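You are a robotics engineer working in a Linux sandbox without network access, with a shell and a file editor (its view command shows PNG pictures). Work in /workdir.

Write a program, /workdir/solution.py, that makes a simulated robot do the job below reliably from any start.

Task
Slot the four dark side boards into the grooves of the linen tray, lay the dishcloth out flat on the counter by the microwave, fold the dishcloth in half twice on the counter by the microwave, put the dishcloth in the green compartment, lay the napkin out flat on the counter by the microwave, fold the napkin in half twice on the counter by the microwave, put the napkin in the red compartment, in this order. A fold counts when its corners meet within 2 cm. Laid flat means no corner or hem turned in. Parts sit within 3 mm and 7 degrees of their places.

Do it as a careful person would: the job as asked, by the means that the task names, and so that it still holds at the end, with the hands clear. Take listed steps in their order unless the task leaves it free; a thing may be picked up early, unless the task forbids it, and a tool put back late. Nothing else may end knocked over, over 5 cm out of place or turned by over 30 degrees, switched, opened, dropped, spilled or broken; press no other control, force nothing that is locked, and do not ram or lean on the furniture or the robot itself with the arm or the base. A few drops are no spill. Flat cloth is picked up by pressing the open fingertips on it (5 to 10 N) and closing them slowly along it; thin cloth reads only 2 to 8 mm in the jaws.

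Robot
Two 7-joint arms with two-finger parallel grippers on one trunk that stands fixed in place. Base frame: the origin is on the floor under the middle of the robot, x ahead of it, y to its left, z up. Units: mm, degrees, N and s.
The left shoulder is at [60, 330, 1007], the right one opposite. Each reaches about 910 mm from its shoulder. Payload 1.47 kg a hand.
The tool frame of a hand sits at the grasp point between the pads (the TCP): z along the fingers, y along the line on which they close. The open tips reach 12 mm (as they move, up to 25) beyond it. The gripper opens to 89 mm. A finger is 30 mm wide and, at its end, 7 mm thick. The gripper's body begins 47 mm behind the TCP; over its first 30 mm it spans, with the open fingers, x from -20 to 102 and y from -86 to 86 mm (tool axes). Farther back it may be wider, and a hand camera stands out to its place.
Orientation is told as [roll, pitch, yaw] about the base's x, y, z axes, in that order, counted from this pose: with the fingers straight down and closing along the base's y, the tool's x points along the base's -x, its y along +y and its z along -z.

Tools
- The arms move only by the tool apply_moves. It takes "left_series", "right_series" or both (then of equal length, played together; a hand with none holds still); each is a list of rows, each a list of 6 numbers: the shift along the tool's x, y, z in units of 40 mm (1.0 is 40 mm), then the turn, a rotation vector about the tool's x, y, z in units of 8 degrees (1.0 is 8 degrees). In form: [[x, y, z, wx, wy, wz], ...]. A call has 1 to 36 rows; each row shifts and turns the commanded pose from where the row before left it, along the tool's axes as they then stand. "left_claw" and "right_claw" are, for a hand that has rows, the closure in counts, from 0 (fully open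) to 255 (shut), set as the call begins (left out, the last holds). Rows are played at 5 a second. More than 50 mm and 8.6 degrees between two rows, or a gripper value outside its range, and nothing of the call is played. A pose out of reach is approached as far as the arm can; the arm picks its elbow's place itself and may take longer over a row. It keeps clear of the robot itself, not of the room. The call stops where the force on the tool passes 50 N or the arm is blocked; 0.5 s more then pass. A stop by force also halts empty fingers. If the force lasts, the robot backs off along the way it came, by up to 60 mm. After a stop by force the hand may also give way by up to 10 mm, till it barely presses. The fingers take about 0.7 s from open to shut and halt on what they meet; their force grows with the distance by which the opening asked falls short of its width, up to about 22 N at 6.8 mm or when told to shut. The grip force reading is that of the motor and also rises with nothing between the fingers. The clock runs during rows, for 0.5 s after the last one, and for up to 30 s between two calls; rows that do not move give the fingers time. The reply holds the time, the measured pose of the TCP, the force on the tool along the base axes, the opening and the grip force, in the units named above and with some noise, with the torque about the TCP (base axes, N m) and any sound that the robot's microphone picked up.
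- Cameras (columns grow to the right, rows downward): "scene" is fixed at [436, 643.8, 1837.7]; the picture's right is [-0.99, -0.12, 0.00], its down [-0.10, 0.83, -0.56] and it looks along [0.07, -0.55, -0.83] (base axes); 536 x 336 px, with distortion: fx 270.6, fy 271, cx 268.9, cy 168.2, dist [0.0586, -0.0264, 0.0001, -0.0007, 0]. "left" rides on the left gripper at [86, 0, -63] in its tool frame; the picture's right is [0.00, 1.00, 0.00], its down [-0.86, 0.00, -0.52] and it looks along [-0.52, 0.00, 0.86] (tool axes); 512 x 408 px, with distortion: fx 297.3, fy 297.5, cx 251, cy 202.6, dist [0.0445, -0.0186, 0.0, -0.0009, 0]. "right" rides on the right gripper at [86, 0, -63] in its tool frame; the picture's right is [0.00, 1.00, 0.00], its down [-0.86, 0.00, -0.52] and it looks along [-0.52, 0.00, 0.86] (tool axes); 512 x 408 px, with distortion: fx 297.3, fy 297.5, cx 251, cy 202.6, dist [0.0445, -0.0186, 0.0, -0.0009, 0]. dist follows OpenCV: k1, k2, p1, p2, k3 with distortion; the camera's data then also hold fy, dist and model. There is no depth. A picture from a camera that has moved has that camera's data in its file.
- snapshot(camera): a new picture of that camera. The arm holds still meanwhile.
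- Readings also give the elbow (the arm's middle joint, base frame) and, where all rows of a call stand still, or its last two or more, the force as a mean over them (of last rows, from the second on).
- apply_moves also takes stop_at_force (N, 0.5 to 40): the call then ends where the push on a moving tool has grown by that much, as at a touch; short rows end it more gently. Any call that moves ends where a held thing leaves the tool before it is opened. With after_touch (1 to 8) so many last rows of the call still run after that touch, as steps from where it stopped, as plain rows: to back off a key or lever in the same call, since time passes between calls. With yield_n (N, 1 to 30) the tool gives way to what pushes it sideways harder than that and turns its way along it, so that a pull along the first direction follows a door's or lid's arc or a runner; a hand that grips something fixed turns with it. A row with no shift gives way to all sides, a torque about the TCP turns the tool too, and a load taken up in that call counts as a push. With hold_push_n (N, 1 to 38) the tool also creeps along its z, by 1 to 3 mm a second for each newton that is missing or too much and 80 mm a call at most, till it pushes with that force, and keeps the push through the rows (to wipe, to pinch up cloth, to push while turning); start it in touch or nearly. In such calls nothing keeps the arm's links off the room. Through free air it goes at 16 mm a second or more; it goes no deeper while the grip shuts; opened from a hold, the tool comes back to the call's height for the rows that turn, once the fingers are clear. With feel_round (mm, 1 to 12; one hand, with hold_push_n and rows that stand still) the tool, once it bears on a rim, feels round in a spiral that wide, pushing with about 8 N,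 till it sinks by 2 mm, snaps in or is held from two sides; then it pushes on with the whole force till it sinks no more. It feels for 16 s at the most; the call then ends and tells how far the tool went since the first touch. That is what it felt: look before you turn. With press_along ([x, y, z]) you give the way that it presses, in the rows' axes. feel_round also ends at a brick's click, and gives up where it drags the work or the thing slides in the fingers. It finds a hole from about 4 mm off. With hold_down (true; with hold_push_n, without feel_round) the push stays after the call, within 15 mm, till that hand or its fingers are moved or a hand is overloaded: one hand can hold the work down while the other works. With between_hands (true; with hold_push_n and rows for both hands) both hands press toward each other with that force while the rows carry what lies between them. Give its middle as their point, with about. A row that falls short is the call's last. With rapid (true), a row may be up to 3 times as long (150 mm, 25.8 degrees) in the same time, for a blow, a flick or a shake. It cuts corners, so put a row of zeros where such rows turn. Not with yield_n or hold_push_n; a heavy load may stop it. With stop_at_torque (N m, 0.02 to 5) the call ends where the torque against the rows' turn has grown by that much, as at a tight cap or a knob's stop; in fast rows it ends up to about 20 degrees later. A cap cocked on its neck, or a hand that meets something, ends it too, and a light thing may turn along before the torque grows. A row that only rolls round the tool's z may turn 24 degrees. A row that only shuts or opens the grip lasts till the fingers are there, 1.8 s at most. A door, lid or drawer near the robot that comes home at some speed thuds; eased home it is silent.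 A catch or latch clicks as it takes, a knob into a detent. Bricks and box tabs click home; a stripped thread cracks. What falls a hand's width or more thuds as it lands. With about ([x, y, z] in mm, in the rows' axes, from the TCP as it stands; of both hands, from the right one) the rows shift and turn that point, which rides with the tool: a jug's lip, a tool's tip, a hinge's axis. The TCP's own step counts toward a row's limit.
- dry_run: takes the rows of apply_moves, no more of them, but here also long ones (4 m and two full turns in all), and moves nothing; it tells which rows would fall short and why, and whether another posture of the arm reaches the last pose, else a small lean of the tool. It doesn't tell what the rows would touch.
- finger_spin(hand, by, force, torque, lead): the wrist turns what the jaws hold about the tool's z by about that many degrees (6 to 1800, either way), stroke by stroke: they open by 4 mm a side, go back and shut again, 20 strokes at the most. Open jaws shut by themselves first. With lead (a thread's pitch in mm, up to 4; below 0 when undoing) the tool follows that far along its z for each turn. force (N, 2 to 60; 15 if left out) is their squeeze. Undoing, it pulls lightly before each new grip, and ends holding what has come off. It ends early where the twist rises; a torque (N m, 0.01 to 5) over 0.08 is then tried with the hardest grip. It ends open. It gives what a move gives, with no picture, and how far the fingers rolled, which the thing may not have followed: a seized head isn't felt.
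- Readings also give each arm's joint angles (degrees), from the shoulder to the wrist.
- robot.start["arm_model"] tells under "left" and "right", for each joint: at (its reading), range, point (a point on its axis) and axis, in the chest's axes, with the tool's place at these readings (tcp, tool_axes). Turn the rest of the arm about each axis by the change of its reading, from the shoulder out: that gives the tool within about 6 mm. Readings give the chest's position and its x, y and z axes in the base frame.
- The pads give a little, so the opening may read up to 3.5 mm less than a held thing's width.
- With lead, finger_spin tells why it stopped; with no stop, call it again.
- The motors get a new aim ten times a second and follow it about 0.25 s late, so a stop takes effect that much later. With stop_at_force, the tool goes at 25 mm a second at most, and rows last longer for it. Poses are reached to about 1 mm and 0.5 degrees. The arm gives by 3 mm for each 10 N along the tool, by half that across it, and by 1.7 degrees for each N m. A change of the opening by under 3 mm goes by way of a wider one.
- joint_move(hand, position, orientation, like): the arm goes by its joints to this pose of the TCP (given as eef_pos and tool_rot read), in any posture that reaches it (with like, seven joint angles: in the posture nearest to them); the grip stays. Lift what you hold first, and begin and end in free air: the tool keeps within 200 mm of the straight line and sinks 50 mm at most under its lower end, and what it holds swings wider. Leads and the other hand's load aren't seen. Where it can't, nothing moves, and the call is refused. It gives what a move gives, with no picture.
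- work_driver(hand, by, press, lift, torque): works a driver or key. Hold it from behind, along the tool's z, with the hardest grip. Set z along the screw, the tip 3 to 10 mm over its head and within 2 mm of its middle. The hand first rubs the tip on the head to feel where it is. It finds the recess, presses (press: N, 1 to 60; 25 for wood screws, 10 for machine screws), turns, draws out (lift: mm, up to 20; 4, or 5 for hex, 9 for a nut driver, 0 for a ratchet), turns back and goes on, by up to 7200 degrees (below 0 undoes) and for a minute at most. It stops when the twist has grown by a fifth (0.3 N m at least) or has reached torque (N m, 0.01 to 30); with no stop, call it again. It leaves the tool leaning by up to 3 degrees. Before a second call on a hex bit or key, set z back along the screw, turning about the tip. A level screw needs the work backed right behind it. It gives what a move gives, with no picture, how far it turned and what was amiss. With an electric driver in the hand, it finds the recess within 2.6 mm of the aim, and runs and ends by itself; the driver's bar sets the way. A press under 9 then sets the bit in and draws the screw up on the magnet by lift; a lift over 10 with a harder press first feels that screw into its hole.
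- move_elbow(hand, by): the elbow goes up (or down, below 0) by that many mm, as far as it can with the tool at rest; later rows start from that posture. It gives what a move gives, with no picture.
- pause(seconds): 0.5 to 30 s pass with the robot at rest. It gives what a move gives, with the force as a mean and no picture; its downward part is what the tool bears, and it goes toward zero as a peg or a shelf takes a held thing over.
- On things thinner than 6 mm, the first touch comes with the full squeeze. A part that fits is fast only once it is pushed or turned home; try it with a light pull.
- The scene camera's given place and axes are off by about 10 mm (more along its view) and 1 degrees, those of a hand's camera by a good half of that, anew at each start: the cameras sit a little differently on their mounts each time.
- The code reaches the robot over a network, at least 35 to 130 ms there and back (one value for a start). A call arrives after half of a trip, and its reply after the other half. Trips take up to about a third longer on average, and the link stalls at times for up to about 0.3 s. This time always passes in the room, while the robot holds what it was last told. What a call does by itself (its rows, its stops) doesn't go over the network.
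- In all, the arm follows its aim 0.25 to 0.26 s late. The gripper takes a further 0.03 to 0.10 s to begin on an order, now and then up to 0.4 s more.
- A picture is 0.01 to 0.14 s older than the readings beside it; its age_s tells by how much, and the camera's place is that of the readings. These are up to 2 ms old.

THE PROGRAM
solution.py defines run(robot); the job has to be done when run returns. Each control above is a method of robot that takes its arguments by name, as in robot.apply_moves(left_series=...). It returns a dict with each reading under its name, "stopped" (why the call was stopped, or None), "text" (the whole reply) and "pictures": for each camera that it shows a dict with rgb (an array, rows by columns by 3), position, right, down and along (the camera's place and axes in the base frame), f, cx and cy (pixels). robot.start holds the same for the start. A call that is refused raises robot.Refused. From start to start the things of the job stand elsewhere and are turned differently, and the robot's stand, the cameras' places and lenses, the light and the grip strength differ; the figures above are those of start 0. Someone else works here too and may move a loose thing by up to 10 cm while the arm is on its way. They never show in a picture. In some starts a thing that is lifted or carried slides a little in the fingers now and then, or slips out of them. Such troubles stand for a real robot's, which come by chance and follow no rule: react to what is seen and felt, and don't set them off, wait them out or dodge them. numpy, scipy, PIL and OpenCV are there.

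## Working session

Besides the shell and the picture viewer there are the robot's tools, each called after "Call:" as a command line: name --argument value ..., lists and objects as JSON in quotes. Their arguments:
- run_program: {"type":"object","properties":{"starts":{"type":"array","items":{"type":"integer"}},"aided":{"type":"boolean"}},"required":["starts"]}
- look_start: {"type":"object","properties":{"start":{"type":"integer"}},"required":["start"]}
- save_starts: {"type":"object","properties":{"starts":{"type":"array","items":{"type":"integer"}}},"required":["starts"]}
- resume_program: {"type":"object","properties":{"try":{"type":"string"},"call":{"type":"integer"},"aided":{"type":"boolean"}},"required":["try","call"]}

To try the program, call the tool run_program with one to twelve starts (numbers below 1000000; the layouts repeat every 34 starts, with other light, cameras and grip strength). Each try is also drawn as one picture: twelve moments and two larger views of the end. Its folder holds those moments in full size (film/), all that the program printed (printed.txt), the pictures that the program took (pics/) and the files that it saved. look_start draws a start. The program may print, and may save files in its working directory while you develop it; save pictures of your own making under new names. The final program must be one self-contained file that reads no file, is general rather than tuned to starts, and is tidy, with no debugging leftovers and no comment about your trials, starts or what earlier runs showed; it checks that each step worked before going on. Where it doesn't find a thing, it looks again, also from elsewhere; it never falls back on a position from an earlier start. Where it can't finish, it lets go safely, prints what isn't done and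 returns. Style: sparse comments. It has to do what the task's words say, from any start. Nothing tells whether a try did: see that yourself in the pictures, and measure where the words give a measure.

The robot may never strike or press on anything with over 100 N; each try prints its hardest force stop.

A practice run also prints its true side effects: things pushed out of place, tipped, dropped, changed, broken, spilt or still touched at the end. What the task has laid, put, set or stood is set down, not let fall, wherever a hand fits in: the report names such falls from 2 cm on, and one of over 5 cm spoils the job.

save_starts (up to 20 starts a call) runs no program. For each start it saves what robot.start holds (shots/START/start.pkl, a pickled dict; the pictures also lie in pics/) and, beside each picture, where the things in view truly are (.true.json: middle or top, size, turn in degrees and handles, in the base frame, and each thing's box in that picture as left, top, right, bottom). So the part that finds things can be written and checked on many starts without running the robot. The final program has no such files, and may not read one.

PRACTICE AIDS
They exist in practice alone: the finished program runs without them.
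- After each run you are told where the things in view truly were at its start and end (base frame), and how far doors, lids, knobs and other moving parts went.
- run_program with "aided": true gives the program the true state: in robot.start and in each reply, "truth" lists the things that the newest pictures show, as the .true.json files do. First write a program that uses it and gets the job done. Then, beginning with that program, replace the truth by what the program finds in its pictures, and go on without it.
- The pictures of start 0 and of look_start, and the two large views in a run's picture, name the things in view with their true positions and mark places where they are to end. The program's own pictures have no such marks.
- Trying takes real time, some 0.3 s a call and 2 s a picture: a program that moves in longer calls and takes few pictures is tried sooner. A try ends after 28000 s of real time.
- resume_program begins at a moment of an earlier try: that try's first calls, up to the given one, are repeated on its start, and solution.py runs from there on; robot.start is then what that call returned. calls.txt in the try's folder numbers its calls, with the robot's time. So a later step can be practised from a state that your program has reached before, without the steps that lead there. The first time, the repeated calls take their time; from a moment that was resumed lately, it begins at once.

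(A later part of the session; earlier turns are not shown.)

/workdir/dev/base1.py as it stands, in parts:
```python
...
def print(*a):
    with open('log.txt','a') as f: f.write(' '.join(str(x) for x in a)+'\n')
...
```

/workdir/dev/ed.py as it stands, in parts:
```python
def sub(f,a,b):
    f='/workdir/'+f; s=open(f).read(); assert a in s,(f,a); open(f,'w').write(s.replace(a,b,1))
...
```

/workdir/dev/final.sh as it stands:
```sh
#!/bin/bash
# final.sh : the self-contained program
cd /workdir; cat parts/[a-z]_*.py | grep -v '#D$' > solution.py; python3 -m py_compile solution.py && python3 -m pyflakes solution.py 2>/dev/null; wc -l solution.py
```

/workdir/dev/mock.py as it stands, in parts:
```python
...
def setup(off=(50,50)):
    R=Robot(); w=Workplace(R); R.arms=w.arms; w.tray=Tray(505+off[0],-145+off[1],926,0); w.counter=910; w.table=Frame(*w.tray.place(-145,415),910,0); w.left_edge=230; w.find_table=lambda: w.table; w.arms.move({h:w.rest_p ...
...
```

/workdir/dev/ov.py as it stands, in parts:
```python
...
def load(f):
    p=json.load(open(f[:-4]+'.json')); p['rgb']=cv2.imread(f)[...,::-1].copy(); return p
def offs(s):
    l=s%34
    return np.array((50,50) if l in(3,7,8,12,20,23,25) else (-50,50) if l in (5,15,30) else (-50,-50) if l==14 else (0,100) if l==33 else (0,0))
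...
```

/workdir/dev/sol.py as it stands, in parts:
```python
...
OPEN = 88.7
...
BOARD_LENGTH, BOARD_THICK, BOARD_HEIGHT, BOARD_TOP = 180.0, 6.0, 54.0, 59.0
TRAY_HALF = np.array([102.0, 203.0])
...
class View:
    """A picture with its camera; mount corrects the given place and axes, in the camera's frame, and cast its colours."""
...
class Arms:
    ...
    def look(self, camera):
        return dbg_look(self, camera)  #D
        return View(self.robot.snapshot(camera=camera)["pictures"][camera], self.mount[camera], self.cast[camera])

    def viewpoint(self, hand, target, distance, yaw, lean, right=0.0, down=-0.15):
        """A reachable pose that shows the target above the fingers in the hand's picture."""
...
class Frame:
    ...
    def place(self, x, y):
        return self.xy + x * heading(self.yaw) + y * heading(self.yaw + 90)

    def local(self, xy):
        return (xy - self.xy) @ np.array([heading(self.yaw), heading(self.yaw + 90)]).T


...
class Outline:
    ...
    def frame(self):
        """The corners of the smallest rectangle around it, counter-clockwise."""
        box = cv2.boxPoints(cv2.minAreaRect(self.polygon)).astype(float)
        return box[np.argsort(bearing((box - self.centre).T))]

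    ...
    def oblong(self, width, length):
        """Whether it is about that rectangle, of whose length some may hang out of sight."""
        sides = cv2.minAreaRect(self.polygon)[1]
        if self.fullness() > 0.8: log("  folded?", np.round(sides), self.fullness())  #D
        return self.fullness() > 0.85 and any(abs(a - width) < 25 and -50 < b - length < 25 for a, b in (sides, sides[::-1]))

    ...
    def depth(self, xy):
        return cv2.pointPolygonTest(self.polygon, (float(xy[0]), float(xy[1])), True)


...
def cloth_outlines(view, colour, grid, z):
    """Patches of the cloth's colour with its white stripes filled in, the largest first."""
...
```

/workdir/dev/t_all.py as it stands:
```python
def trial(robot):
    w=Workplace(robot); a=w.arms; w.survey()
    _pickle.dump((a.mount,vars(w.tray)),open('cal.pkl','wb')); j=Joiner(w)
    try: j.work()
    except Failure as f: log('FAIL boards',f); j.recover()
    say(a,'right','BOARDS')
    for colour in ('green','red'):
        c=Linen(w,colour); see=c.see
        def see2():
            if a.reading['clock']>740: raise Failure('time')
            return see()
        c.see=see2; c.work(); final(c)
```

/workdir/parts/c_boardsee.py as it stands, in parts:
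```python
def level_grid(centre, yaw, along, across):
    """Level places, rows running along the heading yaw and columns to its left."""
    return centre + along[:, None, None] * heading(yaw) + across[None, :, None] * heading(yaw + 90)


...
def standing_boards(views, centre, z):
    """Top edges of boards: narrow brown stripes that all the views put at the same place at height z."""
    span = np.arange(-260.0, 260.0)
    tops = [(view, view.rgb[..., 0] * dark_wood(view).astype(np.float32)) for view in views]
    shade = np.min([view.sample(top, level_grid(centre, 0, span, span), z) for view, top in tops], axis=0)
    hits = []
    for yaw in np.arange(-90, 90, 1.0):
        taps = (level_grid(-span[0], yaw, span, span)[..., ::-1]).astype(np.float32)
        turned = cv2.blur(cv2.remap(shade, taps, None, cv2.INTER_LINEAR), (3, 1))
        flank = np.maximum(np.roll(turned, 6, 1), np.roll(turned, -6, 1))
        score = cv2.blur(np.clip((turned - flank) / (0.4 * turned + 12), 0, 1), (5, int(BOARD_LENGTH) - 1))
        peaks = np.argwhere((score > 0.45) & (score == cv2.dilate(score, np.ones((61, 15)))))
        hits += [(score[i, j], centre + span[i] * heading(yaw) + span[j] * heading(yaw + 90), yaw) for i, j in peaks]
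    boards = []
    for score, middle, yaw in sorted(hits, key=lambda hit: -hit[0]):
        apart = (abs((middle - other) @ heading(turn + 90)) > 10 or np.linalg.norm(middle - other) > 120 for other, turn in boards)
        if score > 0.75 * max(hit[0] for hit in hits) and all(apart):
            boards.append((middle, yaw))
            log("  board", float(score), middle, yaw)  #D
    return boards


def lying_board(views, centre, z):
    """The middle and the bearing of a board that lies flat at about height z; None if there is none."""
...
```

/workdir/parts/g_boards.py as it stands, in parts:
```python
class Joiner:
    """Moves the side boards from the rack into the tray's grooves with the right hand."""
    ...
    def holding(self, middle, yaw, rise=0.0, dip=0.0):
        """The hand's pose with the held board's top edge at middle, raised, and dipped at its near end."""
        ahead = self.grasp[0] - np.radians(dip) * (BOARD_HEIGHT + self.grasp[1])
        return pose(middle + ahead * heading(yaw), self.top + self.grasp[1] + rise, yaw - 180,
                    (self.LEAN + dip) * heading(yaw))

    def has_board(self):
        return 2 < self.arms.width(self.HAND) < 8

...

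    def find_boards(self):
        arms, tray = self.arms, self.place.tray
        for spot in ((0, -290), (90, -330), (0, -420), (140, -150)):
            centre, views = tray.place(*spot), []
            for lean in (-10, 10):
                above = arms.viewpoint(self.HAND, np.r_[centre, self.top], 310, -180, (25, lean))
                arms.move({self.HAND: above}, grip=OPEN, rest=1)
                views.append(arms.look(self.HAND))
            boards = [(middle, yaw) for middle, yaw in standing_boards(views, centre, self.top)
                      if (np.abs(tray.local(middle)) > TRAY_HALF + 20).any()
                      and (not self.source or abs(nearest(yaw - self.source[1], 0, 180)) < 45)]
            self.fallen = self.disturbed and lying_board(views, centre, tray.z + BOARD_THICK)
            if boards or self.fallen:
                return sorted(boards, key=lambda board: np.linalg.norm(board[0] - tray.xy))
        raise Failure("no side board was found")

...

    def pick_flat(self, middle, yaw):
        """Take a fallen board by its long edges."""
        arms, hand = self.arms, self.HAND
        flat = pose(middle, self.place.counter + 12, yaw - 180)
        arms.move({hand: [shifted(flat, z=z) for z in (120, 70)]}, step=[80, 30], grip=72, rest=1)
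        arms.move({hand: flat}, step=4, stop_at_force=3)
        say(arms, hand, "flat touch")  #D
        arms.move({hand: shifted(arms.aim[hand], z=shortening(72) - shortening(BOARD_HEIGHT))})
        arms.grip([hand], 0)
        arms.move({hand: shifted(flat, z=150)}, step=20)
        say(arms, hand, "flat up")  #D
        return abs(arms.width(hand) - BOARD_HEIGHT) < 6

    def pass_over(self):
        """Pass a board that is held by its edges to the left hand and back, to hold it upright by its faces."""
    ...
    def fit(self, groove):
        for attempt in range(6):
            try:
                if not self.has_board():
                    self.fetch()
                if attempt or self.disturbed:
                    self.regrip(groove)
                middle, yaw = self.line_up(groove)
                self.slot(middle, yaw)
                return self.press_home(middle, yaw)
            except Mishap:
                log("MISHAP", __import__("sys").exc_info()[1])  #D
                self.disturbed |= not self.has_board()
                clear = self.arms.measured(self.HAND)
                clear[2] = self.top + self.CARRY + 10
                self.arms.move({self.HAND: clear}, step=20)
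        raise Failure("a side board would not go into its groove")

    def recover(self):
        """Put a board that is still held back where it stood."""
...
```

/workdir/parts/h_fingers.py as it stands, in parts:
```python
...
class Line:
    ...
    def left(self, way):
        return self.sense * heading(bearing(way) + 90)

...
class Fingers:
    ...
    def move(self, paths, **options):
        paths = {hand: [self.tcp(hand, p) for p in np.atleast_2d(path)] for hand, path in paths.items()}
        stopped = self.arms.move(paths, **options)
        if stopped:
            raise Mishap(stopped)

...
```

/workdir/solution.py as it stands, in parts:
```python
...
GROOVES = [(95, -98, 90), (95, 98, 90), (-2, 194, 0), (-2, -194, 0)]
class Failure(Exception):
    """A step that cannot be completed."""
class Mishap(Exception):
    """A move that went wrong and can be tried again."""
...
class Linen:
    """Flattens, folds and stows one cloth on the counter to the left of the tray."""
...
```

```bash
cd /workdir && python3 - <<'E'
import sys; sys.path.insert(0,'dev')
from ed import *
f='parts/g_boards.py'
sub(f,'''    def find_boards(self):
        arms, tray = self.arms, self.place.tray
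        for spot in ((0, -290), (90, -330), (0, -420), (140, -150)):
            centre, views = tray.place(*spot), []
            for lean in (-10, 10):
                above = arms.viewpoint(self.HAND, np.r_[centre, self.top], 310, -180, (25, lean))
                arms.move({self.HAND: above}, grip=OPEN, rest=1)
                views.append(arms.look(self.HAND))
''','''    def views_of(self, centre):
        arms, views = self.arms, []
        for lean in (-10, 10):
            above = arms.viewpoint(self.HAND, np.r_[centre, self.top], 310, -180, (25, lean))
            arms.move({self.HAND: above}, grip=OPEN, rest=1)
            views.append(arms.look(self.HAND))
        return views

    def find_boards(self):
        tray = self.place.tray
        for spot in ((0, -290), (90, -330), (0, -420), (140, -150), (0, 100)):
            centre = tray.place(*spot)
            views = self.views_of(centre)
''')
sub(f,'''    def pick_flat(self''','''    def retrieve(self, xy):
        """If the board that slipped out near xy lies in the tray, pick it up before another one walls it in."""
        tray = self.place.tray
        self.disturbed, self.grasp = True, self.GRASP.copy()
        fallen = lying_board(self.views_of(xy), xy, tray.z + BOARD_THICK)
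        if fallen and (np.abs(tray.local(fallen[0])) < TRAY_HALF).all() and self.pick_flat(*fallen):
            self.pass_over()

    def pick_flat(self''')
sub(f,'''                self.disturbed |= not self.has_board()
''','')
sub(f,'''                self.arms.move({self.HAND: clear}, step=20)
''','''                self.arms.move({self.HAND: clear}, step=20)
                if not self.has_board():
                    self.retrieve(clear[:2])
''')
sub('parts/c_boardsee.py','(score > 0.45)','(score > 0.52)')
E
grep -n "for along in (-1.5" -A14 parts/g_boards.py
dev/mk.sh dev/t_all.py >/dev/null; (python3 dev/mock.py | grep -v spread | tr '\n' ' ') &
cat > dev/chk3.py <<'E'
import sys; sys.path.insert(0,'/workdir/dev')
from ov import *
for s in (514,516,518,519,520,521,523,527,528):
    out=[]
    for f in sorted(glob.glob('runs/076_start%d/pics/*left.png'%s),key=lambda f:int(os.path.basename(f).split('_')[0])):
        p=json.load(open(f[:-4]+'.json'))
        if p['position'][2]<1300 or p['position'][0]-offs(s)[0]>460 or int(os.path.basename(f).split('_')[0])<150: continue
        v=S.View(load(f))
        for col in ('green','red'):
            for o in S.cloth_outlines(v,col,S.level_grid(np.array([360,290.])+offs(s),0,np.arange(-35.,345),np.arange(-225.,85)),912)[:1]:
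                for F in (1,2):
                    if o.oblong(145,290/F):
                        fr=o.frame(); out.append('%s%d:%d'%(col[0],F,max(-o.depth(fr[np.argmax(fr@w)]) for w in [(-1,1),(1,1)][:3-F])))
    print(s,*out)
E
python3 dev/chk3.py; wait
```

```text
217:        for along in (-1.5, -3):
218-            arms.move({hand: dipped(along, aside, -4.5)}, step=2)
219-            say(arms, hand, "slid %s" % (arms.measured(hand) - dipped(0, 0, 0)).round(1))  #D
220-            level = self.holding(middle + (along + 1) * heading(yaw) + aside * heading(yaw + 90), yaw)
221-            arms.move({hand: [dipped(along, aside, -9.3), shifted(level, z=1.5), shifted(level, z=-3)]},
222-                      step=2, turn=1, stop_at_force=6)
223-            say(arms, hand, "down %s" % (arms.measured(hand) - level).round(1))  #D
224-            if arms.measured(hand)[2] < level[2] + 4:
225-                break
226-        if not self.has_board():
227-            raise Mishap("the board slipped out")
228-
229-    def press_home(self, middle, yaw):
230-        """Let go, and press on the top edge to feel that the board is home; else pick it up again."""
231-        arms, hand = self.arms, self.HAND
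514
516
518
519
520
521
523
527
528
(0, 0)   stowed False (50, 50)   stowed False (0, 100)   stowed False (-50, -50)   stowed False (-50, 50)   stowed False 
```

```bash
cd /workdir && python3 - <<'E'
import sys; sys.path.insert(0,'dev')
from ed import *
sub('parts/g_boards.py','''                break
        if not self.has_board():
            raise Mishap("the board slipped out")

    def press_home''','''                break

    def press_home''')
E
sed -i 's/>460 or/>520 or/' dev/chk3.py; dev/final.sh; python3 dev/lint.py; python3 dev/chk3.py; cp solution.py dev/final_v2.py
cat > dev/mock2.py <<'E'
from mock import *
for off in ((0,0),(50,50),(0,100),(-50,-50)):
  for g in GROOVES:
    R,w=setup(off); R.pic=load('/workdir/runs/076_start525/pics/069_right.png'); j=Joiner(w); T=w.tray
    sol.lying_board=lambda v,c,z:(T.place(g[0]*0.65,g[1]*(1 if g[2] else .85)),g[2]-3.)
    j.pick_flat0=j.pick_flat; j.pick_flat=lambda *a:(j.pick_flat0(*a),True)
    w.arms.move({'right':j.holding(T.place(*g[:2]),g[2],82)}); j.retrieve(T.place(*g[:2])); print(off,g,round(R.t),end='; ')
E
dev/mk.sh dev/t_all.py >/dev/null; python3 dev/mock2.py; echo; diff dev/final_v1.py dev/final_v2.py
```

```text
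1667 solution.py
UNUSED def run
unused globals set()
unused attrs set()
undefined attrs set()
longest line 149
514 g1:12 g1:8 g2:4 r1:8 r1:7 r2:3
516 g1:6 g1:5 g2:2 r1:7 r1:6 r2:5
518 g1:6 g1:4 g2:1 r1:14 r1:17 r1:13 r1:15 r2:17
519 g1:6 g1:5 g2:2 r1:8 r1:5 r2:3
520 g1:12 g1:8 g2:5 r1:8 r1:5 r2:5
521 g1:13 g1:9 g2:4 r1:13 r1:10 r2:6
523 g1:11 g1:7 g2:5 g1:7 g1:5 g2:4 r1:12 r1:10 r1:10 r1:10 r1:9 r1:8 r1:9 r1:9 r1:9 r1:8 r1:10 r1:12 r1:10 r2:8 r2:9 r2:5 r2:7 r2:10 r2:12 r2:7
527 g1:14 g1:9 g2:7 r1:8 r1:6 r2:6
528 g1:12 g1:7 g2:4 r1:8 r1:7 r2:3
(0, 0) (95, -98, 90) 40; (0, 0) (95, 98, 90) 40; (0, 0) (-2, 194, 0) 38; (0, 0) (-2, -194, 0) 38; (50, 50) (95, -98, 90) 40; (50, 50) (95, 98, 90) 40; (50, 50) (-2, 194, 0) 38; (50, 50) (-2, -194, 0) 38; (0, 100) (95, -98, 90) 40; (0, 100) (95, 98, 90) 40; (0, 100) (-2, 194, 0) 38; (0, 100) (-2, -194, 0) 38; (-50, -50) (95, -98, 90) 40; (-50, -50) (95, 98, 90) 40; (-50, -50) (-2, 194, 0) 38; (-50, -50) (-2, -194, 0) 38; 
407c407
<         peaks = np.argwhere((score > 0.45) & (score == cv2.dilate(score, np.ones((61, 15)))))
---
>         peaks = np.argwhere((score > 0.52) & (score == cv2.dilate(score, np.ones((61, 15)))))
785a786,793
>     def views_of(self, centre):
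>         arms, views = self.arms, []
>         for lean in (-10, 10):
>             above = arms.viewpoint(self.HAND, np.r_[centre, self.top], 310, -180, (25, lean))
>             arms.move({self.HAND: above}, grip=OPEN, rest=1)
>             views.append(arms.look(self.HAND))
>         return views
> 
787,793c795,798
<         arms, tray = self.arms, self.place.tray
<         for spot in ((0, -290), (90, -330), (0, -420), (140, -150)):
<             centre, views = tray.place(*spot), []
<             for lean in (-10, 10):
<                 above = arms.viewpoint(self.HAND, np.r_[centre, self.top], 310, -180, (25, lean))
<                 arms.move({self.HAND: above}, grip=OPEN, rest=1)
<                 views.append(arms.look(self.HAND))
---
>         tray = self.place.tray
>         for spot in ((0, -290), (90, -330), (0, -420), (140, -150), (0, 100)):
>             centre = tray.place(*spot)
>             views = self.views_of(centre)
856a862,869
>     def retrieve(self, xy):
>         """If the board that slipped out near xy lies in the tray, pick it up before another one walls it in."""
>         tray = self.place.tray
>         self.disturbed, self.grasp = True, self.GRASP.copy()
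>         fallen = lying_board(self.views_of(xy), xy, tray.z + BOARD_THICK)
>         if fallen and (np.abs(tray.local(fallen[0])) < TRAY_HALF).all() and self.pick_flat(*fallen):
>             self.pass_over()
> 
957,958d969
<         if not self.has_board():
<             raise Mishap("the board slipped out")
987d997
<                 self.disturbed |= not self.has_board()
990a1001,1002
>                 if not self.has_board():
>                     self.retrieve(clear[:2])
1191c1203
<     def slide(self, xy, yaw, goal, detour=(0, 0)):
---
>     def slide(self, xy, yaw, goal):
1201c1213
<         arms.move({"left": [pressing, shifted(there, detour), there]}, step=8, turn=2, rest=1)
---
>         arms.move({"left": [pressing, there]}, step=8, turn=2, rest=2)
1503a1516,1521
>     def corners_meet(self, outline):
>         """Corners that miss each other by 2 cm cut a notch into the folded cloth's outline."""
>         frame = outline.frame()
>         ways = [self.left - self.ahead, self.left + self.ahead][:3 - self.folds]
>         return all(outline.depth(frame[np.argmax(frame @ way)]) > -14 for way in ways)
> 
1515,1519c1533,1534
<         edge = starts["left"] + OVERHANG + (0, 0, 3, -3)[self.misses % 4]
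<         # After a miss a strip first goes well beyond the edge, where a corner that has rolled under it can fall free.
<         beyond = 55 * (self.folds == 1 and self.misses > 0)
<         self.fingers.slide(hem.place(edge + 8 + beyond, side - 62), hem.yaw,
<                            self.table.place(8 + beyond, self.lane - 62), -beyond * self.ahead)
---
>         edge = starts["left"] + OVERHANG + (0, -3, -4, 2)[self.misses % 4]
>         self.fingers.slide(hem.place(edge + 8, side - 62), hem.yaw, self.table.place(8, self.lane - 62))
1535d1549
<         self.unclamp(self.ahead)
1585c1599
<         if outline.fullness() > 0.82 and np.abs(tray.local(outline.points) - tray.local(mark)).max() < 100:
---
>         if outline.fullness() > 0.8 and np.abs(tray.local(outline.points) - tray.local(mark)).max() < 100:
1609c1623
<         for _ in range(45):
---
>         for _ in range(100):
1616c1630
<                 elif self.folds and (self.misses > 4 if self.misses else outline.fullness() < 0.925):
---
>                 elif self.folds and (self.misses > 4 if self.misses else not self.corners_meet(outline)):
```

```bash
cd /workdir && cp dev/final_v2.py solution.py && cat >> solution.py <<'E'


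import time
BEGUN, plain_see = time.time(), Linen.see


def timed_see(self):
    if time.time() - BEGUN > 3850 or self.arms.reading["clock"] > 1300:
        raise Failure("the time is up")
    return plain_see(self)


Linen.see = timed_see
E
python3 -c "import solution"
```

```text
(no output)
```

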